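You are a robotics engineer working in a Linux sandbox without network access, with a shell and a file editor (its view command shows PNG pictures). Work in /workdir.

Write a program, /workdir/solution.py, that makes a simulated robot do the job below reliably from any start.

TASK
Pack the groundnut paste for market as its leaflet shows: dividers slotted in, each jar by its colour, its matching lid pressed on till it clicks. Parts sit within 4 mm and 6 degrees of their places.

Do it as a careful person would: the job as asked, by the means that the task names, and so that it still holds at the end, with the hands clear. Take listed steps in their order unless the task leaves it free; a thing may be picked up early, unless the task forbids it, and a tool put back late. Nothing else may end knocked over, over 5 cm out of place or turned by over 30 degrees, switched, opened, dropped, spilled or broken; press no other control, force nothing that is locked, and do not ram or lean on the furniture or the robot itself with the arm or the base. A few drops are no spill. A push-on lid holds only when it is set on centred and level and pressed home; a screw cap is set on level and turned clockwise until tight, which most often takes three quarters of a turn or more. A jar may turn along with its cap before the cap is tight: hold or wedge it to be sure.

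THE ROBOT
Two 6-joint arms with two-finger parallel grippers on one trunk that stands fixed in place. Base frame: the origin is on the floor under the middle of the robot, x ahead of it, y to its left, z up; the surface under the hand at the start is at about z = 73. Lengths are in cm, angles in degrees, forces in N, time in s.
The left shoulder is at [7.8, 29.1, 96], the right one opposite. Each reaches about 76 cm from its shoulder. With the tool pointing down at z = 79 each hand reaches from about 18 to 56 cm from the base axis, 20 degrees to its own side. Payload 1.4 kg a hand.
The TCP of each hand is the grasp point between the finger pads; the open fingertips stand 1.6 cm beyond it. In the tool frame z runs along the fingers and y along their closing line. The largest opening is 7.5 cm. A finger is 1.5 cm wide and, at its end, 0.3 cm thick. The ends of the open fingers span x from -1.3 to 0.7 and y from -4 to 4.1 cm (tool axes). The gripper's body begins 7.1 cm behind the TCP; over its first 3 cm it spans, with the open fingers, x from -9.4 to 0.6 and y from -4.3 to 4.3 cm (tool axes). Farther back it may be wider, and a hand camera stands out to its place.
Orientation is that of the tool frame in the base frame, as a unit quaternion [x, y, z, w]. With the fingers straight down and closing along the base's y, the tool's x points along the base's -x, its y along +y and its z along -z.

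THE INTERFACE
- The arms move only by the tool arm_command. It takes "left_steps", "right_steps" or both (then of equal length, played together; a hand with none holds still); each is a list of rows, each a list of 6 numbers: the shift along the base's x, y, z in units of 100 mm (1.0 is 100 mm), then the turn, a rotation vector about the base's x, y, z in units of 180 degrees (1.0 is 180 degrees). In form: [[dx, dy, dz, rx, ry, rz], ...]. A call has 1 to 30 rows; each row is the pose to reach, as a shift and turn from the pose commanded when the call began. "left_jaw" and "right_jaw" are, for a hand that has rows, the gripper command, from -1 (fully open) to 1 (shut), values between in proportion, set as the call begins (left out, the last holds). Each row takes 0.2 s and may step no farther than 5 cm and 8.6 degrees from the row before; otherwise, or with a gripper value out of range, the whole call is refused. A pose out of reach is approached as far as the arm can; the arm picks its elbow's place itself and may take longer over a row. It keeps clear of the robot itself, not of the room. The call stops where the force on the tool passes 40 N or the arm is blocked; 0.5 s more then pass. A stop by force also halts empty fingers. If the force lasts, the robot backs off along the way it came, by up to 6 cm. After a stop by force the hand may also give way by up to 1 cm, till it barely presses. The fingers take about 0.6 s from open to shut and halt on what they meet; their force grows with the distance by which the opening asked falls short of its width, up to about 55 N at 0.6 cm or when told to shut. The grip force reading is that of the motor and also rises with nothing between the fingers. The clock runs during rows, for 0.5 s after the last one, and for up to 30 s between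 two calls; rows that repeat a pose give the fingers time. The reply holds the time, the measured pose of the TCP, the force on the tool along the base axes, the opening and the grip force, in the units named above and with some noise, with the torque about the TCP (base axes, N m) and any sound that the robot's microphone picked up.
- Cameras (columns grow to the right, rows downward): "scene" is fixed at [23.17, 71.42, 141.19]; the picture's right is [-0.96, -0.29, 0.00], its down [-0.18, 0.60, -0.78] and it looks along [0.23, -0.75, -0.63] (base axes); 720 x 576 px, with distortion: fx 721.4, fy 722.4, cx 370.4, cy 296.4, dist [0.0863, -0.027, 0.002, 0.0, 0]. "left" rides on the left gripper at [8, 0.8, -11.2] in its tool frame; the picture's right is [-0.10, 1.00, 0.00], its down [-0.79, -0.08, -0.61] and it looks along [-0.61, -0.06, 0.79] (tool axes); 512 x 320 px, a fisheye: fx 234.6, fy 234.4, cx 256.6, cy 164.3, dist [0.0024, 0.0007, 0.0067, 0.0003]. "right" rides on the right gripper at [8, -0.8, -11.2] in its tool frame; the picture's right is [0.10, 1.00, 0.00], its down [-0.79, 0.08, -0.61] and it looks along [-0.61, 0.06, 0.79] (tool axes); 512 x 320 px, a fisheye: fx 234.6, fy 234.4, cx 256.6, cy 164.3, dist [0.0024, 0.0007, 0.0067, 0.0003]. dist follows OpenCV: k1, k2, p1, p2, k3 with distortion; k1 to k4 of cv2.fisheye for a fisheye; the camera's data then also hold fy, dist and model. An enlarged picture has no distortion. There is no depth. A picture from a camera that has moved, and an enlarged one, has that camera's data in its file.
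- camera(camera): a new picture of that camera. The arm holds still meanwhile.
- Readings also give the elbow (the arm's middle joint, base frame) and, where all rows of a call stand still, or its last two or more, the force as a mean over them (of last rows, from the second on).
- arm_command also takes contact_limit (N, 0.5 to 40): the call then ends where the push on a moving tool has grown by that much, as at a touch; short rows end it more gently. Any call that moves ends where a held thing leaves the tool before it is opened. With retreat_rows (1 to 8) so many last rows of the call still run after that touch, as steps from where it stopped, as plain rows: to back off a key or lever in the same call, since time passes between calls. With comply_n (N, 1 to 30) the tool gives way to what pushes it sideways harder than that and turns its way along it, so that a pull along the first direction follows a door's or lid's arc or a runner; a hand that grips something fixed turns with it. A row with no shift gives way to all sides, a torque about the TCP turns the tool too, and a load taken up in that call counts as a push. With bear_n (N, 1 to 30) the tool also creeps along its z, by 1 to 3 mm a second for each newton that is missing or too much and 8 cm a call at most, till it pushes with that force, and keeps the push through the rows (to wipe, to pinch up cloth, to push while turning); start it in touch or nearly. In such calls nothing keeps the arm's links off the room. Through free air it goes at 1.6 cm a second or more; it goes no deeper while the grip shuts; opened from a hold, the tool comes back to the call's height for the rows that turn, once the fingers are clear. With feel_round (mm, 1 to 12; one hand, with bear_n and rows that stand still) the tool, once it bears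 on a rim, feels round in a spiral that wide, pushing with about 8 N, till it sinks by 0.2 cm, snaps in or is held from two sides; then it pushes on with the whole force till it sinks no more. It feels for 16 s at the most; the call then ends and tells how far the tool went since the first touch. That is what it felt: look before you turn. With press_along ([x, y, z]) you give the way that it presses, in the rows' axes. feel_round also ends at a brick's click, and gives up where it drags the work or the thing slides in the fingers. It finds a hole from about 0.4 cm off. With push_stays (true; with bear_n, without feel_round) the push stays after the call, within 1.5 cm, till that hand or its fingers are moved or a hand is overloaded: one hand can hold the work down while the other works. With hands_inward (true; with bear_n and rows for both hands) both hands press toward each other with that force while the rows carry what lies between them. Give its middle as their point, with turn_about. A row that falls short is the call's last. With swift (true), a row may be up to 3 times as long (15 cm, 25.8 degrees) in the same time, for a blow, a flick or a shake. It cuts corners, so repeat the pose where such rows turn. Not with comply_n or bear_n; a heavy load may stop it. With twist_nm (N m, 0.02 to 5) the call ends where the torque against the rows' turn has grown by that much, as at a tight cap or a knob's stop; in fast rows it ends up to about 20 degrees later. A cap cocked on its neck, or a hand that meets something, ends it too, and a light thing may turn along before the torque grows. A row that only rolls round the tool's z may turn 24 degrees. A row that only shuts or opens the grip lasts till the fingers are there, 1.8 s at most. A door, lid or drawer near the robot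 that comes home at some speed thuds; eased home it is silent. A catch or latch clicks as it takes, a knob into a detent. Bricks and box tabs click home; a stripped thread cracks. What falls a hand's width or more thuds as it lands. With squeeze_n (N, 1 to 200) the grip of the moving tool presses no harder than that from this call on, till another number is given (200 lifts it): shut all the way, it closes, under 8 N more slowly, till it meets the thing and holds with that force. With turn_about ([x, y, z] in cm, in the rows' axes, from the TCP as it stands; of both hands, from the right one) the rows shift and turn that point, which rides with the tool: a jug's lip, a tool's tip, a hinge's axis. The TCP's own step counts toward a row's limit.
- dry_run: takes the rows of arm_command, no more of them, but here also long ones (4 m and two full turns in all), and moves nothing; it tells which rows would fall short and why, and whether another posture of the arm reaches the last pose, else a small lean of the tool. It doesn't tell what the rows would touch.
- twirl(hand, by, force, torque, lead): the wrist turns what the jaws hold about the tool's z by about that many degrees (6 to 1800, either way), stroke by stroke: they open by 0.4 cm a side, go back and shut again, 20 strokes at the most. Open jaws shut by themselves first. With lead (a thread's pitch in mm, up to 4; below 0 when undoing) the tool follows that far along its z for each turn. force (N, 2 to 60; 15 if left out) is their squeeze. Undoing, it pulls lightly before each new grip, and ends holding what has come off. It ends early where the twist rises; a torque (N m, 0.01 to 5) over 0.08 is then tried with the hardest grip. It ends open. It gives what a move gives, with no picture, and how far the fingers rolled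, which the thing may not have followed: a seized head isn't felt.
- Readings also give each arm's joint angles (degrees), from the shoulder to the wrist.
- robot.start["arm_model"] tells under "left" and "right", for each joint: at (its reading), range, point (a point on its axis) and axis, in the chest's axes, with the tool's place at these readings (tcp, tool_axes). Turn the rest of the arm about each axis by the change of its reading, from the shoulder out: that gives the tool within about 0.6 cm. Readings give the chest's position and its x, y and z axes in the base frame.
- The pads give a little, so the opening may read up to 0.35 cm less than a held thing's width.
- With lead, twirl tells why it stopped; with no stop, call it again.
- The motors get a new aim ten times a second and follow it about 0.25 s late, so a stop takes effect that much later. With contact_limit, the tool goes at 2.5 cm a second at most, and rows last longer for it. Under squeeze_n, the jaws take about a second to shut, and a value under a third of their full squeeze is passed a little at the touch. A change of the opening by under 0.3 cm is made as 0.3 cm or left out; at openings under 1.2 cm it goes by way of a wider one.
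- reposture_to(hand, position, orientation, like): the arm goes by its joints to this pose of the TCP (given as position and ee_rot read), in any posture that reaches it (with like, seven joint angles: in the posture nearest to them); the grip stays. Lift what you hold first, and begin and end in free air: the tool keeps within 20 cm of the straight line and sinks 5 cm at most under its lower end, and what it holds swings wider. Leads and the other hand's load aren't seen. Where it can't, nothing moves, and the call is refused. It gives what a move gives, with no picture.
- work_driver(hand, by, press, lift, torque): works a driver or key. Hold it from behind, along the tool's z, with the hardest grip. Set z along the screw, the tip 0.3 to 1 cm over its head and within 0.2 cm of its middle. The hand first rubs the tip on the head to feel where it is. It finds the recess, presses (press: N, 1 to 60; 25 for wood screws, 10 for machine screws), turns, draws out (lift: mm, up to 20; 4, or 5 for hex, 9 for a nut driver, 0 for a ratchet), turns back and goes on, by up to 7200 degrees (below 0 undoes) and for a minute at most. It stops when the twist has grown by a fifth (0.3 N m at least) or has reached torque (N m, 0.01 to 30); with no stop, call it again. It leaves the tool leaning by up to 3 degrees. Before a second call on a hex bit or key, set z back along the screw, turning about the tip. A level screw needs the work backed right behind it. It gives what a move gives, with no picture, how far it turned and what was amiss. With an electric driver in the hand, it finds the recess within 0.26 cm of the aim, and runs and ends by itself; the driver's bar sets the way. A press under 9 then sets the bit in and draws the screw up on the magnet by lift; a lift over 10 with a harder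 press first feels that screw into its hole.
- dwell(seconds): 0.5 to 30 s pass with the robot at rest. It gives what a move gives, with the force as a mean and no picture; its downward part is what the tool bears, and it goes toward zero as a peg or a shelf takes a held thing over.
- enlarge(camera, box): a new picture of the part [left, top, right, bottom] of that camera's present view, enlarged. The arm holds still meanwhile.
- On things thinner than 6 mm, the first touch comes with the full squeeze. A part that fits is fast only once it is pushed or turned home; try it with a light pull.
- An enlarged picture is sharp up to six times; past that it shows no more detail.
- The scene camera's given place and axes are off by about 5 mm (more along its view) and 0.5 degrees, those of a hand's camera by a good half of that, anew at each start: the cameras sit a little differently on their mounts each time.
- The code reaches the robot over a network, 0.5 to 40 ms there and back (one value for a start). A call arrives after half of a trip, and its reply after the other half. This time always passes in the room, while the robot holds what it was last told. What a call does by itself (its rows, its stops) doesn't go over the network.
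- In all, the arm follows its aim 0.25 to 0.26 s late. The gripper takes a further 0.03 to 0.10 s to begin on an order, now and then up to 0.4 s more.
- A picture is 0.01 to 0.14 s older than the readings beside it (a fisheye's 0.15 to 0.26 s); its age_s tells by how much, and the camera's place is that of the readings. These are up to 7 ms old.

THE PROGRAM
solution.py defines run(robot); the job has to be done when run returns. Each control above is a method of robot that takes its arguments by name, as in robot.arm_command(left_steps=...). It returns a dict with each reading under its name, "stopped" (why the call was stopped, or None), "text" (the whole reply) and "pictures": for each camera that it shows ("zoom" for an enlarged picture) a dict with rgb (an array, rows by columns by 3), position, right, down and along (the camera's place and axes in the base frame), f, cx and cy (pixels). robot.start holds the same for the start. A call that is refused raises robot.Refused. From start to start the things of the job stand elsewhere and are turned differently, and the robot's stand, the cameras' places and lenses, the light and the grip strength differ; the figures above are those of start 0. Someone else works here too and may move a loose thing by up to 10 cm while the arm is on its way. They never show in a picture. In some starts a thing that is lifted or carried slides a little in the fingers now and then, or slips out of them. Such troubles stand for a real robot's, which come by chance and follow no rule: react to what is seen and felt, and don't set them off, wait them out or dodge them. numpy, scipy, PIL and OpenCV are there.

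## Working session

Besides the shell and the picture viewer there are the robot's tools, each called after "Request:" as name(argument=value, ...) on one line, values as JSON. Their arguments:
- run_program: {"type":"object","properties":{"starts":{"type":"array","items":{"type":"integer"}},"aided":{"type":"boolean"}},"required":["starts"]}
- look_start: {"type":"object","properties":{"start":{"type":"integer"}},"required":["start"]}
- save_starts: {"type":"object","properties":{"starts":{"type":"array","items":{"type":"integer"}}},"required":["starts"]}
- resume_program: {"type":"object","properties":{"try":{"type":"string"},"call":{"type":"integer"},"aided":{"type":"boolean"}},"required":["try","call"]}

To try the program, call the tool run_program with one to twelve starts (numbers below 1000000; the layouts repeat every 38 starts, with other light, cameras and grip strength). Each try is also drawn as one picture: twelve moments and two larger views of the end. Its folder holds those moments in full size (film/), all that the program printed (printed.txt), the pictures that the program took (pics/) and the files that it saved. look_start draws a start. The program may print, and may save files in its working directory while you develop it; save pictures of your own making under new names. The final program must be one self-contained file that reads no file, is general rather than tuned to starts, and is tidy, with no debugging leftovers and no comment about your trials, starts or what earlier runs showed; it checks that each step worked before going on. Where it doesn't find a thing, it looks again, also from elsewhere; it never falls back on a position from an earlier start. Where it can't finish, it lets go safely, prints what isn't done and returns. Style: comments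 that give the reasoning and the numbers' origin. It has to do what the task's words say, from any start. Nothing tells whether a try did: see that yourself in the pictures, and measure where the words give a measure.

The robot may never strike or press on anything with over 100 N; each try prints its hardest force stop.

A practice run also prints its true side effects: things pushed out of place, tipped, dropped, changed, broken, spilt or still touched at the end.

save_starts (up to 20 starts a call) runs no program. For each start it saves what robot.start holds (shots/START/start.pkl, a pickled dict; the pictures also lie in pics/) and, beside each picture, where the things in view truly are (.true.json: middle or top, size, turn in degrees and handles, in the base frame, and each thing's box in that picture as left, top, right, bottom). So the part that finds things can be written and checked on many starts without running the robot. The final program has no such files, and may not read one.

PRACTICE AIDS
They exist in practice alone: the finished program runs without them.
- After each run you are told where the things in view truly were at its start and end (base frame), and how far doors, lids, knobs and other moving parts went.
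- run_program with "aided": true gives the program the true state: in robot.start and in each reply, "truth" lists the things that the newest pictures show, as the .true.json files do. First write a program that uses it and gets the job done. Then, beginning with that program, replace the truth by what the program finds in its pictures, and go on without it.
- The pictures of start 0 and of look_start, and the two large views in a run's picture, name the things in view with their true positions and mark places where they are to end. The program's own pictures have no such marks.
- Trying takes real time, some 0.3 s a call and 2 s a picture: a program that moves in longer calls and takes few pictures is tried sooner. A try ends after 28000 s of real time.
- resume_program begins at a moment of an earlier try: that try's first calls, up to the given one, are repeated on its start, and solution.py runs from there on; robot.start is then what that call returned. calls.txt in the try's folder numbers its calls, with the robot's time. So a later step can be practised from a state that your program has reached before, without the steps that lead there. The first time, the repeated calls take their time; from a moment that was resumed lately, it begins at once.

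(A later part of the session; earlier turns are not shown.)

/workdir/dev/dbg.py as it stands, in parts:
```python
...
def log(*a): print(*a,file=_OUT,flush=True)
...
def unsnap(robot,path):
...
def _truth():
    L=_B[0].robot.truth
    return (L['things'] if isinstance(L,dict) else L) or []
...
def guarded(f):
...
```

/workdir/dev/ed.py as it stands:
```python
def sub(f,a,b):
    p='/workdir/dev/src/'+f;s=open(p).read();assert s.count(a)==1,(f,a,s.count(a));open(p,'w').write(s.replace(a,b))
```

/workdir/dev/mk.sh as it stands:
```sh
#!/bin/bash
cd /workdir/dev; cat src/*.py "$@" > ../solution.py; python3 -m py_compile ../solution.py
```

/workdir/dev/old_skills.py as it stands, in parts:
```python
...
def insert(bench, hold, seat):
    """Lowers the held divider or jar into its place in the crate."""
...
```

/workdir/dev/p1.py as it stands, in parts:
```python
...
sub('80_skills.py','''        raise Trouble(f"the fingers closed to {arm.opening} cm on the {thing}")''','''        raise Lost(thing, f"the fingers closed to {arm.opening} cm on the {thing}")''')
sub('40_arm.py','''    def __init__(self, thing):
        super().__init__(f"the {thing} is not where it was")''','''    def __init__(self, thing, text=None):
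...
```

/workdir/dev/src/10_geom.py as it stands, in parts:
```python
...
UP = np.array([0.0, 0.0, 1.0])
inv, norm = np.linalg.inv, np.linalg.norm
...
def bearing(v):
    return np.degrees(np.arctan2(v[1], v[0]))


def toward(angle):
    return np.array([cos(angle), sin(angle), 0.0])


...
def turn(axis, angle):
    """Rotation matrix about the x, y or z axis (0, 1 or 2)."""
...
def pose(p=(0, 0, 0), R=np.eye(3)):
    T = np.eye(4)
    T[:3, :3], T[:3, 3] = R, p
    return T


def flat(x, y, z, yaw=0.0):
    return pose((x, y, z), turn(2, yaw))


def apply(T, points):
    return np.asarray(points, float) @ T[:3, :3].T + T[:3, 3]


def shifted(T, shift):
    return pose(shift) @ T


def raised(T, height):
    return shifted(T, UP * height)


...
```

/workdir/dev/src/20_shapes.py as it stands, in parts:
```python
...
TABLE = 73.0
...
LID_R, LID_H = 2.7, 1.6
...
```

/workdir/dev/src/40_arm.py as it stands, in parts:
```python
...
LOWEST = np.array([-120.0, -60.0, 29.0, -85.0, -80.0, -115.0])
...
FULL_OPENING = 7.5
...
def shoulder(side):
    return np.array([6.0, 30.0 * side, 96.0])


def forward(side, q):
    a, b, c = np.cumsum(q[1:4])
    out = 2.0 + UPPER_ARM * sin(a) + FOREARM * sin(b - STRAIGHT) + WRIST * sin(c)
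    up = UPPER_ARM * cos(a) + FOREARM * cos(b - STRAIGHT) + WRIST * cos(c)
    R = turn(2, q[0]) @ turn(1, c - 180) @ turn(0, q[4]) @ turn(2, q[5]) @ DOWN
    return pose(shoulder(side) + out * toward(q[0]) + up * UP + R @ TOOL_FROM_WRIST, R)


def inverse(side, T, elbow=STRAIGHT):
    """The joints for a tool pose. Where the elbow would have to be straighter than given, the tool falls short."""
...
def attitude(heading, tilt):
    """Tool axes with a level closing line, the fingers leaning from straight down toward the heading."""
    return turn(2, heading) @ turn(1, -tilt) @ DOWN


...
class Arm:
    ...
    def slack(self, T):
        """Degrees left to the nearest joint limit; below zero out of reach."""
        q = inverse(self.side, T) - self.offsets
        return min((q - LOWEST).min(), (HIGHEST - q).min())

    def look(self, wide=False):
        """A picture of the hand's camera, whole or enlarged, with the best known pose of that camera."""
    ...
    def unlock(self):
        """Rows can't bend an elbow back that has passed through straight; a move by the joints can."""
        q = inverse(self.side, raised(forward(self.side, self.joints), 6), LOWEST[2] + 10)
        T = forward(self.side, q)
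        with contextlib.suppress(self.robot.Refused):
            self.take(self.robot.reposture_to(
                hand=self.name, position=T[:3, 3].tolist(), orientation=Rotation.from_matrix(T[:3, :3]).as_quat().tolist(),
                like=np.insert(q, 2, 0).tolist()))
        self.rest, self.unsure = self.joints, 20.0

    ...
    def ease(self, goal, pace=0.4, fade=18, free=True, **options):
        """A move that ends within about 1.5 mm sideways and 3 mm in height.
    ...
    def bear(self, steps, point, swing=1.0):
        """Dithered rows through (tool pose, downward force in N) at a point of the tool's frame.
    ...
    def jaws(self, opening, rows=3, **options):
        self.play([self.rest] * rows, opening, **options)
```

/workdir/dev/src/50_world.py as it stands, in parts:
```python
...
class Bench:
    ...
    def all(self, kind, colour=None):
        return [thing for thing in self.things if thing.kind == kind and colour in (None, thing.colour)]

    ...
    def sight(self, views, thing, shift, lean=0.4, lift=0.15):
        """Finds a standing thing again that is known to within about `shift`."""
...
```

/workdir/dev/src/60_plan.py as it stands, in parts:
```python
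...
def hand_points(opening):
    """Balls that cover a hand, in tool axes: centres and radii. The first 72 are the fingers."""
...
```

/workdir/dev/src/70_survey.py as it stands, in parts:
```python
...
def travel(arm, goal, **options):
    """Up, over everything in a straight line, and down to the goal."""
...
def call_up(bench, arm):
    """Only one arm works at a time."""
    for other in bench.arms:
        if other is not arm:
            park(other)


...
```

```bash
cd /workdir/dev; cat ed.py sm.py lg.py jl.py fs.py dry.py top2.py r2.py; ls ../runs | tail -12; ls ../runs/030_start24 | grep -v '^f\|^L' | head -30
```

```text
def sub(f,a,b):
    p='/workdir/dev/src/'+f;s=open(p).read();assert s.count(a)==1,(f,a,s.count(a));open(p,'w').write(s.replace(a,b))
import sys,glob,re
# compact summary of a batch
for d in sorted(glob.glob(f'/workdir/runs/{sys.argv[1]}_*'),key=lambda d:int(d.split('start')[1])):
    L=open(d+'/log.txt').read().split('\n');o=[];n=0;F=''
    for l in L:
        if l.startswith('PLAN'):
            m=re.match(r'PLAN (.*?) \[.*\] \[.*\] (\w+) (\d+)',l);o.append(' '+''.join(w[0] for w in m[1].split())+':'+m[2][0].upper()+m[3]);n=0;F=''
        elif 'misfit' in l: n+=1
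        elif l.startswith('  press'): F=l.split()[1]
        elif 'DONE' in l: o.append(f'/{n}'+(f'F{F}' if F else ''))
        elif 'RELAY' in l: o.append('>relay')
        elif l.startswith(('TROUBLE','JUDGE','END')+(('INSPECT',) if len(sys.argv)>2 else ())) or 'Gave up' in l or 'Not fin' in l or 'FAILED' in l or ('STOP' in l and 'snap' not in l): o.append('\n    '+re.sub(r'; the comm.*one','',re.sub(r"[\[\]()',]",'',l.strip()) if 'INSP' not in l else l)[:170]+'\n   ')
    print(d.split('/')[-1],re.sub(r'\n\s*\n','\n',''.join(o)).rstrip())
import sys,glob,re
# lg.py run_start from to : compact log between PLAN indices
d=sorted(glob.glob(f'/workdir/runs/{sys.argv[1]}'))[-1];L=open(d+'/log.txt').read().split('\n')
P=[i for i,l in enumerate(L) if l.startswith('PLAN')]+[len(L)]
a=int(sys.argv[2]);b=int(sys.argv[3]) if len(sys.argv)>3 else a;lim=int(sys.argv[4]) if len(sys.argv)>4 else 40
o=[];cur=''
def num(s): return ' '.join(f'{float(x):.2g}' if abs(float(x))<1 else f'{float(x):.1f}' for x in s.split()).replace('0.','.').replace('-0 ','0 ')
for l in L[P[a]:P[min(b+1,len(P)-1)]]:
    m=re.match(r'\s+\[(\d+)\] (.*) score (\S+) n (\d+) z (\S+) \[(.*)\]',l)
    if m:
        v=[float(x) for x in m[6].split()];big=max(map(abs,v[:3]))>.8 or max(map(abs,v[3:]))>.3
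        cur+=f"[{m[1]}]{''.join(w[0] for w in m[2].split())}{m[2][-1] if m[2][-1].isdigit() else ''} {m[3][1:]}/{m[4]}"+(f"({num(m[6])})" if big else '')+' '
    elif l.startswith('PRINT T'): pass
    else:
        o.append(cur+re.sub(r'\[([-\d. ]+)\]',lambda m:'['+num(m[1])+']',l.strip()).replace('misfit ','')[:170]);cur=''
print('\n'.join(o[:lim]))
from lib import *
import pickle
# jl.py run t0 t1 : the calls' readings between two clock times
L=pickle.load(open(f'/workdir/runs/{sys.argv[1]}/log.pkl','rb'))
np.set_printoptions(precision=1)
for s,rest,q,F,M,t,n,h in L:
    if float(sys.argv[2])<=t<=float(sys.argv[3]): print('LR'[s<0],t,n,'q',q.round().astype(int),'d',rest-q,forward(s,q)[:3,3],np.round(F).astype(int))
import sys,glob
from util import *
# fs.py run n1 n2 ... (a-b ranges)  -> v/a.png
d=sorted(glob.glob(f'/workdir/runs/{sys.argv[1]}*'))[-1]
ns=[]
for a in sys.argv[2:]:
    ns+=list(range(int(a.split('-')[0]),int(a.split('-')[-1])+1))
ims=[cv2.imread(f'{d}/f{n:04d}.jpg') for n in ns];ims=[i for i in ims if i is not None]
sheet(ims,min(len(ims),3 if len(ims)<7 else 4),'/workdir/dev/v/a.png',1 if len(ims)<7 else .8)
# plan the whole job on true layouts, without a robot
from reach import *
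import lib,time,multiprocessing as mp
def _take(b,t,h): h.arm.held,h.arm.hold,t.carrier=t,h,None
def _down(b,h,spot): h.arm.held.T=spot;h.arm.held=None;O[-1]+='>'
def _drag(b,l,shift,*a): l.T=shifted(l.T,shift)
lib.take,lib.set_down,lib.drag=_take,_down,_drag;O=[]
def one(s):
    o=O;o.clear();lib.note=lambda *a:o.append(f'[{a[1]}{a[2].round()}{a[3].round(1)}{a[4][0]}{a[5]}]') if a[0]=='PLAN' and isinstance(a[1],str) else None
    b=bench_of(s);b.zone=np.array([t.T[:2,3] for t in b.things]);rack=b.all('rack')[0];b.home=b.crate.T;t0=time.time()
    for i,t in enumerate(b.all('lid')): t.colour=COLOURS[i<3]
    for t in b.things:
        if t.kind in('long','short'): t.carrier=rack
    try:
        for kind,col,seats in STEPS:
            n=0
            while b.open_seats(kind,seats):
                n+=1;assert n<12
                if kind in ROUND and fetch_far_thing(b): continue
                p=kind not in ROUND and plan_shift(b)
                if p: b.move(b.crate,p[0]);continue
                t,h,seat=choose(b,b.loose(kind,col),b.open_seats(kind,seats));o.append(f'{h.arm.name[0]}{h.tilt}')
                spot=route(b,t,{h.key:h},best_holds(b,t,b.crate.T@seat,LEAVE[kind]))[2]
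                if spot is not None: t.T=spot;o[-1]+='>';continue
                t.T=b.crate.T@seat;t.seat=seat;t.carrier=b.crate
    except Exception as e: o.append('FAIL '+repr(e))
    return re.sub(r'\.(?=[ \]])','',re.sub(' +',' ',f'{s} '+' '.join(o)+f' t{time.time()-t0:.0f}'))
import re
if __name__=='__main__':
    with mp.Pool(2) as p:
        for r in p.imap(one,list(map(int,sys.argv[1:])) or range(38)): print(r,flush=True)
from reach import *
ims=[]
for s in map(int,sys.argv[1:]):
    b=bench_of(s);im=np.full((400,520,3),255,np.uint8);f=lambda p:(int(260-p[1]*5.5),int(400-(p[0]-18)*5.5))
    for t in b.things:
        if t.kind in ROUND: cv2.circle(im,f(t.T[:2,3]),15,(0,0,200) if t.kind=='jar' else (200,100,0),1)
        else:
            for h in t.hull:
                P=apply(t.T,h.corners)[:,:2];cv2.polylines(im,[np.array([f(p) for p in P[ConvexHull(P).vertices]])],True,(0,0,0))
    for sd in(1,-1):
        for r in (55,65): cv2.circle(im,f(shoulder(sd)),int(r*5.5),(0,180,0))
    cv2.putText(im,str(s),(5,20),0,.7,(0,0,0),2);ims.append(im)
sheet(ims,3,'v/a.png')
from reach import *
# the farthest touch with closed fingertips, by tilt and roll
b=bench_of(24);arm=b.arms[1]
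P,Rr=hand_points(0)
body=(abs(P[:,1])>6);P=P.copy();P[body,1]*=3.7/6.4;P[P[:,2]==-6.4,2]=-7.6
for tilt in (50,55,60,64,68,72):
    o=''
    for roll in (0,30,45,60,75,90,-45,-60,-75,-90):
        R=attitude(20,tilt)@turn(2,roll);Q=P@R.T;tip=Q[:12][np.argsort(Q[:12,2])[0]] if 0 else Q[:72][Q[:72,2].argmin()]
        free=(Q[72:,2]-Rr[72:]).min()-tip[2]+1.6
        ds=[d for d in np.arange(60,80,.1) if arm.slack(pose(shoulder(-1)*[1,1,0]+d*toward(20)+UP*74.6-tip,R))>0]
        o+=f' {roll}:{max(ds or [0]):.1f}/{free:.1f}'
    print(tilt,o)
027_start7
028_start1
029_start0
029_start2
029_start4
029_start5
029_start7
029_start9
030_start15
030_start24
030_start26
030_start31
calls.txt
log.pkl
log.txt
pics
printed.txt
s46.pkl
s64.pkl
s98.pkl
solution.py
```

```bash
cd /workdir/dev; cat > /tmp/e.py <<'E'
from ed import sub
sub('40_arm.py','''        q = inverse(self.side, raised(forward(self.side, self.joints), 6), LOWEST[2] + 10)
        T = forward(self.side, q)
''','''        T = forward(self.side, inverse(self.side, raised(forward(self.side, self.joints), 6), LOWEST[2] + 10))
        like = list(self.reply[self.name + "_joint angles"])
        like[3] = LOWEST[2] + 10
''')
sub('40_arm.py','''like=np.insert(q, 2, 0).tolist()))''','''like=like))''')
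E
python3 /tmp/e.py 2>&1 || PYTHONPATH=. python3 /tmp/e.py; ./mk.sh dbg.py; cat reach.py | head -40; python3 top2.py 24 33 26 31 13 25; python3 dry.py 9 13 18 24 25 26 31 33 15
```

```text
Traceback (most recent call last):
  File "/tmp/e.py", line 1, in <module>
    from ed import sub
ModuleNotFoundError: No module named 'ed'
from lib import *
class FB:
    pass
class FR:
    def __init__(s,st): s.start=st
def bench_of(s):
    b=Bench(FR(start(s)))
    for t in truth(s):
        T=true_pose(t);n=t['name']
        if 'crate' in n: b.crate=Thing('crate',T);b.things.append(b.crate)
        elif 'divider' in n: b.things.append(Thing(n.split()[0],T))
        elif 'paste jar' in n: b.things.append(Thing('jar',T,'red' if 'crunchy' in n else 'yellow'))
        elif 'lid' in n: b.things.append(Thing('lid',T,'red'))
    d=[t for t in b.things if t.kind in('long','short')];m=np.mean([t.T[:3,3] for t in d],0)
    b.things.append(Thing('rack',flat(m[0],m[1],TABLE,yaw_of(d[0].T))))
    return b
def sig(h):
    out=''
    for n in ('left','right'):
        t=[k[1] for k in h if k[0].name==n]
        out+=f'{n[0].upper()}{min(t)}' if t else ''
    return out or '--'
if __name__=='__main__':
  for s in range(38):
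    b=bench_of(s);C=b.crate.T
    o=f'{s:2d} ({C[0,3]:.0f},{C[1,3]:.0f},{yaw_of(C):.0f}) n{len(b.things)} '
    for k in ('long','short','jar','lid'):
        o+=k[0]+':'+','.join(sig(best_holds(b,t,t.T,TAKE[k])) for t in b.things if t.kind==k)+' '
    o+='| '
    t=Thing('long',C);o+=sig(best_holds(b,t,C@flat(0,0,FLOOR),1.8))+' '
    t=Thing('short',C);o+=','.join(sig(best_holds(b,t,C@flat(x,0,FLOOR,90),1.8)) for x in(-3.3,3.3))+' '
    t=Thing('lid',C,'red');o+=','.join(sig(best_holds(b,t,C@flat(x,y,FLOOR+5),6.2)) for y in (3.3,-3.3) for x in(-6.6,0,6.6))
    print(o)
9 [shift[-3 2][8 3.5 1.2]l12] r41 r26 l12 [drag[ 75 -29][-3.5 6.1 6.8 3.6]r46] l57> r32 l32 l26 l41 l19 l19 r32 r37 l26 r19 r26 r45> l12 t26
13 [shift[-3 -3][ 0 3.3 -0.6]l12] l26 r19 l12 [drag[ 72 -26][-10 8.4 6.1 1.8]r46] [drag[70 -7][-3.1 -2.6 20 2.9]r40] l37 l26 l19 l37 l53> l19 l19 r26 r41 l26 r19 r26 r32 t40
18 [shift[-2 2][0 3.6 0.8]l19] l19 l12 l12 [fetch[68 10][3.2 6.3]l45]> [drag[ 75 -24][-9.4 3.4 8.5 2.1]r51] [drag[68 -2][-12.2 -4.4 6.6 2.1]r46] l32 l26 l19 l19 l26 l19 r32 l26 r19> l19 r26 r32 r12> l19 t45
24 [shift[-3 -2][-24 4.5 1.9]l19] l19 r32 r26 [drag[ 77 -18][-7 0 20 3.6]r51] l12> r32 l32 l19 r49 l32 l19 r37 l26 r26 r49 r12> l37 l19 t37
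25 [shift[-4 2][24 20 2.1]r12] r12 l32 l26 l41 r32 l32 l49 l26 r19 r41 r26 r12 r19> l32 r26 r12 t33
26 [shift[-4 -2][-8 24.9 3.5]l19] [shift[3 1][24 3.2 2.4]l19] [shift[-2 -0][-32 5.4 3.9]l19] [shift[ 2 -1][32 5 2.3]l19] [shift[-2 1][-32 5.3 3.9]l19] [shift[ 2 -1][32 5 2.3]l19] [shift[-2 1][-32 5.3 3.9]l19] [shift[ 2 -1][32 5 2.3]l19] [shift[-2 1][-32 5.3 3.9]l19] [shift[ 2 -1][32 5 2.3]l19] [shift[-2 1][-32 5.3 3.9]l19] FAIL AssertionError() t77
31 [shift[-4 1][-8 5.3 1.9]l12] l19 l12 l12 [drag[70 2][ -6.5 -11.3 20 2.5]r51] l19 l26 l26 l37 l12 l19 l19 r19> l26 r32 r41 r26 r19 t35
33 [shift[-4 2][8 5.2 1.3]l19] l19 l26 l12 [drag[ 77 -16][-9.4 -3.4 20 4.2]r51] l37 l32 l26 l41 l19 l19 r45 l32 r12> l26 r32 r37 l19 t27
15 [shift[-4 -2][-24 20 2.2]l19] l19 r32 r19 l12> l37> r32 r26 l26 l12> r41 l37 l26 r32 r26 r19 r45 r37 r32 t35
```

View /workdir/dev/v/a.png

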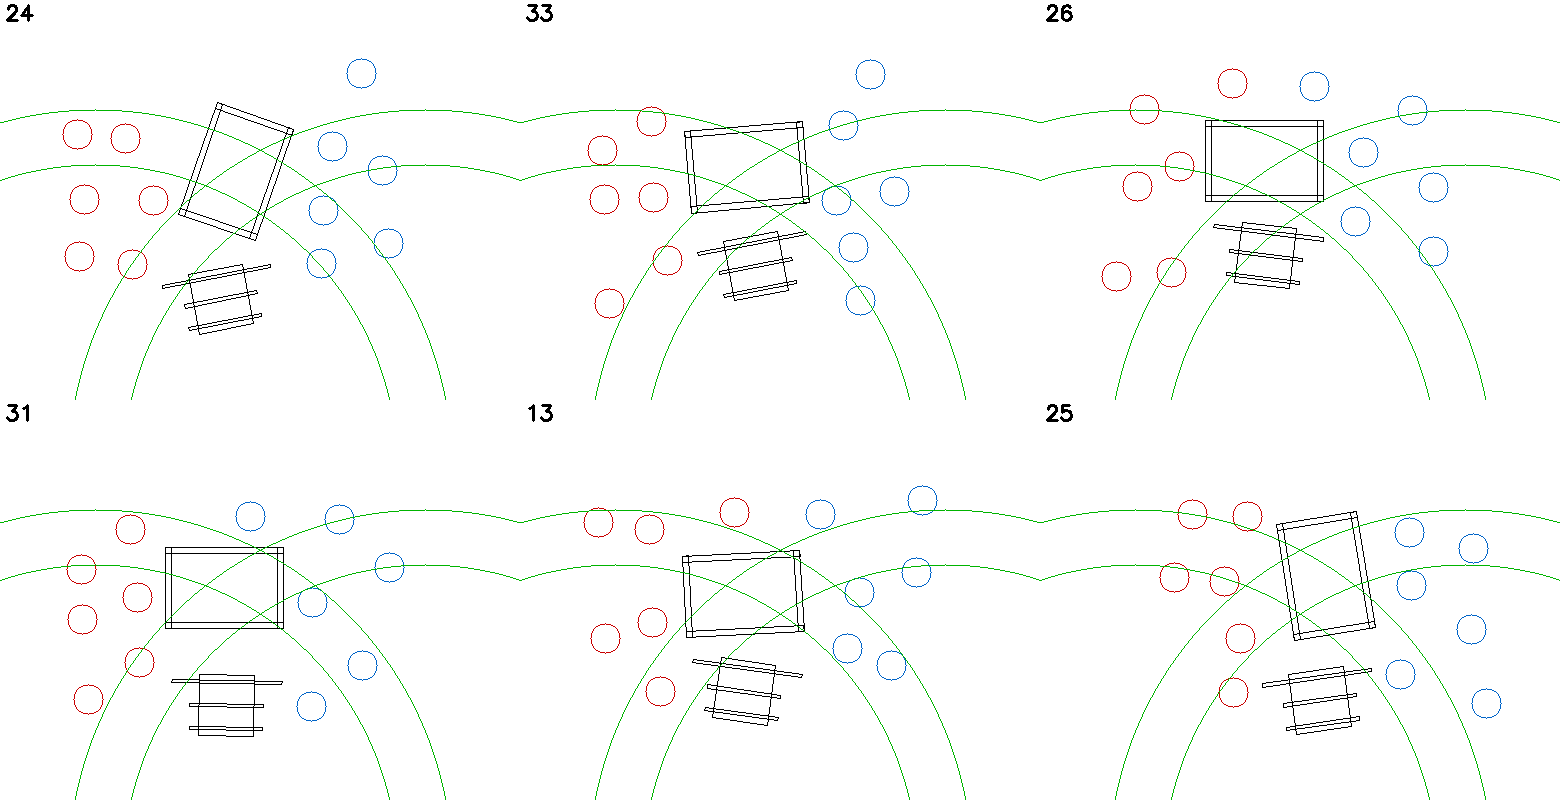

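```bash
cd /workdir/dev; python3 r2.py; cat > x_e.py <<'E'
def tl(robot,p):
    robot.camera(camera='scene')
    t=min((t for t in _truth() if 'lid' in t['name']),key=lambda t:norm(np.array(t['centre'][:2])-p[:2]))
    return np.array(t['centre']),t['tilt']
def _r(robot):
    b=unsnap(robot,'/workdir/runs/030_start24/s46.pkl')
    arm=b.arms[1];call_up(b,arm)
    lid=min(b.all('lid'),key=lambda l:norm(l.T[:2,3]-(48,-24)))
    points,radii=hand_points(0);sg=1
    for tilt,roll,F,sw in ((20,0,5,1),(20,0,5,0),(45,0,2,1),(45,0,8,1),(50,50,5,1),(50,85,5,1),(50,85,5,0),(50,-85,10,0.5)):
        p0,_=tl(robot,lid.T[:3,3]);lid.T=flat(*p0[:2],TABLE)
        top=lid.T[:3,3]+LID_H*UP;out=bearing(top-shoulder(-1));shift=sg*4*toward(out+180);sg=-sg
        R=attitude(out,tilt)@turn(2,roll);tip=points[(points[:72]@R[2]).argmin()];tool=pose(top-R@tip,R)
        travel(arm,raised(tool,7),opening=FULL_OPENING)
        b.sight([arm.look()],lid,1.0);tool=shifted(tool,lid.T[:3,3]+LID_H*UP-top)
        arm.jaws(0,rows=7,squeeze_n=20);arm.ease(raised(tool,1.5),fade=12)
        arm.bear([(raised(tool,h),0) for h in np.linspace(1.3,-.5,10)]+[(raised(tool,-.5),f) for f in np.linspace(0,F,8)],tip)
        a=apply(arm.tool,tip);f=arm.reply['right_wrist_force'];p1,t1=tl(robot,p0)
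        arm.bear([(shifted(tool,t*shift-.5*UP),F) for t in np.linspace(0,1,16)],tip,sw)
        c=apply(arm.tool,tip);p2,t2=tl(robot,p0+shift/2)
        log('EXP',tilt,roll,F,sw,'tip-top',a-lid.T[:3,3]-LID_H*UP,f,'press',p1-p0,t1,'tip moved',c-a,'lid moved',p2-p1,t2)
        arm.ease(raised(arm.tool,7),fade=4,free=False);lid.T=flat(*p2[:2],TABLE)
run=guarded(_r)
E
./mk.sh dbg.py x_e.py
```

```text
50  0:69.5/2.2 30:69.7/2.8 45:70.2/3.6 60:70.7/4.5 75:71.4/4.3 90:72.1/4.2 -45:70.2/3.6 -60:70.7/4.5 -75:71.4/4.3 -90:72.1/4.2
55  0:71.1/0.9 30:71.4/1.5 45:71.7/2.4 60:72.1/3.6 75:72.7/3.5 90:73.3/3.4 -45:71.7/2.4 -60:72.1/3.6 -75:72.7/3.5 -90:73.3/3.4
60  0:72.6/-0.4 30:72.8/0.2 45:73.0/1.2 60:73.4/2.4 75:73.8/2.6 90:74.2/2.6 -45:73.0/1.2 -60:73.4/2.4 -75:73.8/2.6 -90:74.2/2.6
64  0:73.6/-1.5 30:73.7/-0.8 45:73.9/0.2 60:74.2/1.5 75:74.5/2.0 90:74.8/1.9 -45:73.9/0.2 -60:74.2/1.5 -75:74.5/2.0 -90:74.8/1.9
68  0:74.4/-2.5 30:74.5/-1.8 45:74.6/-0.8 60:74.8/0.5 75:75.0/1.3 90:75.2/1.2 -45:74.6/-0.8 -60:74.8/0.5 -75:75.0/1.3 -90:75.2/1.2
72  0:75.1/-3.5 30:75.2/-2.8 45:75.2/-1.8 60:75.3/-0.4 75:75.3/0.6 90:75.4/0.5 -45:75.2/-1.8 -60:75.3/-0.4 -75:75.3/0.6 -90:75.4/0.5
```

Request:
resume_program(try="030_start24", call=46, aided=true)

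```text
start 24: the program ran to its end; ended at 329 s after 101 calls; force stops 0; side effects: none; picture: runs/031_start24/film.png
truly, at the start (base frame, cm): market crate middle [59.5, 4.3, 75.3], turned 161.0 degrees; long divider middle [40.5, 7.9, 75.6], turned -79.0 degrees; short divider middle [32.2, 6.3, 75.6], turned -79.0 degrees; short divider middle [36.3, 7.1, 75.6], turned -79.0 degrees; smooth paste jar middle [65.6, 24.5, 76.1], turned -103.0 degrees; smooth paste jar middle [54.5, 31.9, 76.1], turned -85.0 degrees; smooth paste jar middle [42.6, 23.1, 76.1], turned -71.0 degrees; crunchy paste jar middle [66.3, 33.1, 76.1], turned -162.0 degrees; crunchy paste jar middle [54.3, 19.3, 76.1], turned -7.0 degrees; crunchy paste jar middle [44.1, 32.8, 76.1], turned -66.0 degrees; jar lid middle [77.4, -18.4, 73.8], turned -131.0 degrees; jar lid middle [52.5, -11.5, 73.8], turned -8.0 degrees; jar lid middle [46.5, -23.4, 73.8], turned 159.0 degrees; jar lid middle [64.1, -13.2, 73.8], turned 42.0 degrees; jar lid middle [59.8, -22.2, 73.8], turned -21.0 degrees; jar lid middle [42.8, -11.1, 73.8], turned 100.0 degrees
truly, at the end (base frame, cm): market crate middle [59.5, 4.3, 75.3], turned 161.0 degrees; long divider middle [40.5, 7.9, 75.6], turned -79.0 degrees; short divider middle [32.2, 6.3, 75.6], turned -79.0 degrees; short divider middle [36.3, 7.1, 75.6], turned -79.0 degrees; smooth paste jar middle [65.6, 24.5, 76.1], turned -103.0 degrees; smooth paste jar middle [54.5, 31.9, 76.1], turned -85.0 degrees; smooth paste jar middle [42.6, 23.1, 76.1], turned -71.0 degrees; crunchy paste jar middle [66.3, 33.1, 76.1], turned -162.0 degrees; crunchy paste jar middle [54.3, 19.3, 76.1], turned -7.0 degrees; crunchy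 paste jar middle [44.1, 32.8, 76.1], turned -66.0 degrees; jar lid middle [77.4, -18.4, 73.8], turned -131.0 degrees; jar lid middle [52.5, -11.5, 73.8], turned -8.0 degrees; jar lid middle [43.3, -23.1, 73.8], turned 156.0 degrees; jar lid middle [64.1, -13.2, 73.8], turned 42.0 degrees; jar lid middle [59.8, -22.2, 73.8], turned -21.0 degrees; jar lid middle [42.8, -11.1, 73.8], turned 100.0 degrees
FAILED Trouble('the right arm was stopped: stopped in row 19 (right hand): the arm was blocked; the commanded pose is now the measured one') [('run', 2290), ('_r', 2313), ('bear', 916), ('_p', 2220), ('play', 856)]
```

```bash
cd /workdir/dev; grep -v '^    \[' ../runs/031_start24/log.txt
```

```text
EXP 20 0 5 1 tip-top [0.15 0.16 0.09] [1.6, 0.2, 8.2] press [0.5 0.1 0. ] 0 tip moved [-3.79 -0.54 -0.02] lid moved [-3.  -0.4  0. ] 0
EXP 20 0 5 0 tip-top [0.16 0.12 0.06] [1.9, 1.0, 8.6] press [0.7 0.1 0. ] 0 tip moved [2.12 0.33 0.02] lid moved [1.9 0.3 0. ] 0
EXP 45 0 2 1 tip-top [1.24 0.2  0.07] [3.6, 0.8, -0.4] press [0.3 0.  0. ] 0 tip moved [-6.54 -1.03 -1.25] lid moved [0. 0. 0.] 0
EXP 45 0 8 1 tip-top [ 1.07  0.2  -0.02] [2.6, 0.6, 4.9] press [0.4 0.  0. ] 0 tip moved [ 2.08  0.43 -0.87] lid moved [0.1 0.1 1.7] 45
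EXP 50 50 5 1 tip-top [ 0.85  0.09 -0.2 ] [3.6, 0.4, 1.6] press [0. 0. 0.] 0 tip moved [-6.98 -0.68 -1.5 ] lid moved [-1.2  0.   0. ] 0
EXP 50 85 5 1 tip-top [ 0.6   0.08 -0.19] [2.6, 1.1, -0.1] press [0.9 0.2 0. ] 0 tip moved [3.   0.73 0.02] lid moved [3.1 0.8 0. ] 0
EXP 50 85 5 0 tip-top [ 0.59  0.15 -0.21] [3.2, 0.7, 0.1] press [0.8 0.2 0. ] 0 tip moved [-4.02 -0.44 -0.03] lid moved [-3.9 -0.3  0. ] 0
  SOUND/STOP [] stopped in row 19 (right hand): the arm was blocked; the commanded pose is now the measured one 318.3 call 142
PRINT FAILED Trouble('the right arm was stopped: stopped in row 19 (right hand): the arm was blocked; the commanded pose is now the measured one') [('run', 2290), ('_r', 2313), ('bear', 916), ('_p', 2220), ('play', 856)]
JUDGE 0 
END calls 147 clock 328.8 real 200 cpu 2
```

```bash
cd /workdir/dev; cat > x_e.py <<'E'
def tl(robot,p):
    robot.camera(camera='scene')
    t=min((t for t in _truth() if 'lid' in t['name']),key=lambda t:norm(np.array(t['centre'][:2])-p[:2]))
    return np.array(t['centre']),t['tilt']
def _r(robot):
    b=unsnap(robot,'/workdir/runs/030_start24/s46.pkl')
    arm=b.arms[1];call_up(b,arm)
    points,radii=hand_points(0)
    for at,vs in (((77,-18),((56,85,5,0,0.3,0),(50,50,5,0,0.3,0),(45,0,5,0,0.3,0))),((60,-22),((45,0,5,0,0,0),(45,0,3,0,0,180),(50,50,3,0,0,0),(50,-50,5,0,0,180),(50,-85,5,0,0,-60),(50,50,5,0,0,120)))):
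      lid=min(b.all('lid'),key=lambda l:norm(l.T[:2,3]-at))
      for tilt,roll,F,sw,short,ang in vs:
       try:
        p0,_=tl(robot,lid.T[:3,3]);lid.T=flat(*p0[:2],TABLE)
        top=lid.T[:3,3]+LID_H*UP;out=bearing(top-shoulder(-1));shift=(2.5 if at[0]>70 else 4)*toward(out+180+ang)
        R=attitude(out,tilt)@turn(2,roll);tip=points[(points[:72]@R[2]).argmin()];tool=pose(top-R@tip-short*toward(out),R)
        travel(arm,raised(tool,7),opening=FULL_OPENING)
        b.sight([arm.look()],lid,1.0);tool=shifted(tool,lid.T[:3,3]+LID_H*UP-top)
        arm.jaws(0,rows=7,squeeze_n=20);arm.ease(raised(tool,1.2),fade=12)
        arm.ease(raised(tool,-.3),pace=.15,fade=4,free=False);a0=apply(arm.tool,tip)
        arm.bear([(raised(tool,-.3),f) for f in np.linspace(0,F,6)],tip,0)
        a=apply(arm.tool,tip);f=arm.reply['right_wrist_force'];p1,t1=tl(robot,p0)
        arm.bear([(shifted(tool,t*shift-.3*UP),F) for t in np.linspace(0,1,10)],tip,sw)
        c=apply(arm.tool,tip);p2,t2=tl(robot,p0+shift/2);top=lid.T[:3,3]+LID_H*UP
        log('EXP',tilt,roll,F,ang,round(arm.slack(tool)),'tip-top',a0-top,a-top,f,'press',p1-p0,t1,'tip moved',c-a,arm.reply['right_wrist_force'],'lid moved',p2-p1,t2)
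        arm.ease(raised(arm.tool,7),fade=4,free=False);lid.T=flat(*p2[:2],TABLE)
       except Trouble as e: log('T',e)
run=guarded(_r)
E
./mk.sh dbg.py x_e.py
```

```text
(no output)
```

Request:
resume_program(try="030_start24", call=46, aided=true)

```text
start 24: the program ran to its end; ended at 377 s after 125 calls; force stops 0; side effects: wf sediment tipped; wf sediment was pushed out of place; picture: runs/032_start24/film.png
truly, at the start (base frame, cm): market crate middle [59.5, 4.3, 75.3], turned 161.0 degrees; long divider middle [40.5, 7.9, 75.6], turned -79.0 degrees; short divider middle [32.2, 6.3, 75.6], turned -79.0 degrees; short divider middle [36.3, 7.1, 75.6], turned -79.0 degrees; smooth paste jar middle [65.6, 24.5, 76.1], turned -103.0 degrees; smooth paste jar middle [54.5, 31.9, 76.1], turned -85.0 degrees; smooth paste jar middle [42.6, 23.1, 76.1], turned -71.0 degrees; crunchy paste jar middle [66.3, 33.1, 76.1], turned -162.0 degrees; crunchy paste jar middle [54.3, 19.3, 76.1], turned -7.0 degrees; crunchy paste jar middle [44.1, 32.8, 76.1], turned -66.0 degrees; jar lid middle [77.4, -18.4, 73.8], turned -131.0 degrees; jar lid middle [52.5, -11.5, 73.8], turned -8.0 degrees; jar lid middle [46.5, -23.4, 73.8], turned 159.0 degrees; jar lid middle [64.1, -13.2, 73.8], turned 42.0 degrees; jar lid middle [59.8, -22.2, 73.8], turned -21.0 degrees; jar lid middle [42.8, -11.1, 73.8], turned 100.0 degrees
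truly, at the end (base frame, cm): market crate middle [59.5, 4.3, 75.3], turned 161.0 degrees; long divider middle [40.5, 7.9, 75.6], turned -79.0 degrees; short divider middle [32.2, 6.3, 75.6], turned -79.0 degrees; short divider middle [36.3, 7.1, 75.6], turned -79.0 degrees; smooth paste jar middle [65.6, 24.5, 76.1], turned -103.0 degrees; smooth paste jar middle [54.5, 31.9, 76.1], turned -85.0 degrees; smooth paste jar middle [42.6, 23.1, 76.1], turned -71.0 degrees; crunchy paste jar middle [66.3, 33.1, 76.1], turned -162.0 degrees; crunchy paste jar middle [54.3, 19.3, 76.1], turned -7.0 degrees; crunchy paste jar middle [44.1, 32.8, 76.1], turned -66.0 degrees; jar lid middle [71.7, -18.9, 73.8], turned -132.0 degrees; jar lid middle [52.5, -11.5, 73.8], turned -8.0 degrees; jar lid middle [46.5, -23.4, 73.8], turned 159.0 degrees; jar lid middle [64.1, -13.2, 73.8], turned 42.0 degrees; jar lid middle [59.1, -19.3, 73.8], turned -22.0 degrees; jar lid middle [42.8, -11.1, 73.8], turned 100.0 degrees
```

```bash
cd /workdir/dev; grep -v '^    \[' ../runs/032_start24/log.txt
```

```text
EXP 56 85 5 0 7 tip-top [-0.26  0.    0.05] [-0.42 -0.1  -0.27] [-3.0, 0.0, 5.2] press [0. 0. 0.] 0 tip moved [-2.01 -0.05  0.01] [12.1, 0.6, 0.5] lid moved [-1.7  0.1  0. ] 0
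EXP 50 50 5 0 8 tip-top [-0.05  0.1   0.11] [-0.15 -0.02 -0.15] [10.0, 1.4, 4.4] press [0. 0. 0.] 0 tip moved [-1.84 -0.23 -0.03] [12.5, 1.5, 2.4] lid moved [-1.8 -0.2  0. ] 0
EXP 45 0 5 0 3 tip-top [0.02 0.05 0.26] [-0.2   0.01  0.06] [-2.4, 0.0, 5.3] press [0. 0. 0.] 0 tip moved [-1.8  -0.35 -0.02] [10.1, 2.5, 3.6] lid moved [0. 0. 0.] 0
EXP 45 0 5 0 61 tip-top [0.38 0.14 0.14] [ 0.24  0.14 -0.02] [1.2, 0.3, 3.9] press [0.2 0.  0. ] 0 tip moved [-5.17 -0.8  -1.57] [2.6, 0.4, 2.8] lid moved [0. 0. 0.] 0
EXP 45 0 3 180 60 tip-top [0.21 0.   0.23] [ 0.13 -0.01  0.13] [0.1, 0.2, 3.8] press [0.1 0.  0. ] 0 tip moved [3.41 0.51 0.02] [-9.5, -0.2, 5.3] lid moved [3.  0.4 0. ] 0
EXP 50 50 3 0 56 tip-top [-0.08  0.11  0.01] [-0.15  0.09 -0.13] [-0.7, 1.5, 3.1] press [0. 0. 0.] 0 tip moved [-4.67 -0.4  -1.52] [1.8, 1.3, -1.2] lid moved [0. 0. 0.] 0
EXP 50 -50 5 180 56 tip-top [0.15 0.11 0.26] [-0.03  0.12  0.03] [-2.2, 0.5, 4.8] press [0. 0. 0.] 0 tip moved [ 3.4   0.6  -0.31] [-8.1, -2.4, 6.5] lid moved [0.7 0.2 1.2] 29
EXP 50 -85 5 -60 35 tip-top [0.2  0.   0.17] [ 0.    0.02 -0.06] [2.5, 0.2, 4.0] press [0. 0. 0.] 0 tip moved [-1.68  2.39  0.01] [6.4, 0.3, 0.9] lid moved [-1.6  2.1  0. ] 0
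EXP 50 50 5 120 58 tip-top [0.09 0.04 0.09] [-0.05  0.   -0.13] [-1.0, 0.1, 5.1] press [0.1 0.1 0. ] 0 tip moved [ 1.04 -3.1  -1.5 ] [-7.6, -0.5, 6.1] lid moved [0.1 0.3 0. ] 0
JUDGE 0 
END calls 171 clock 377.2 real 182 cpu 3
```

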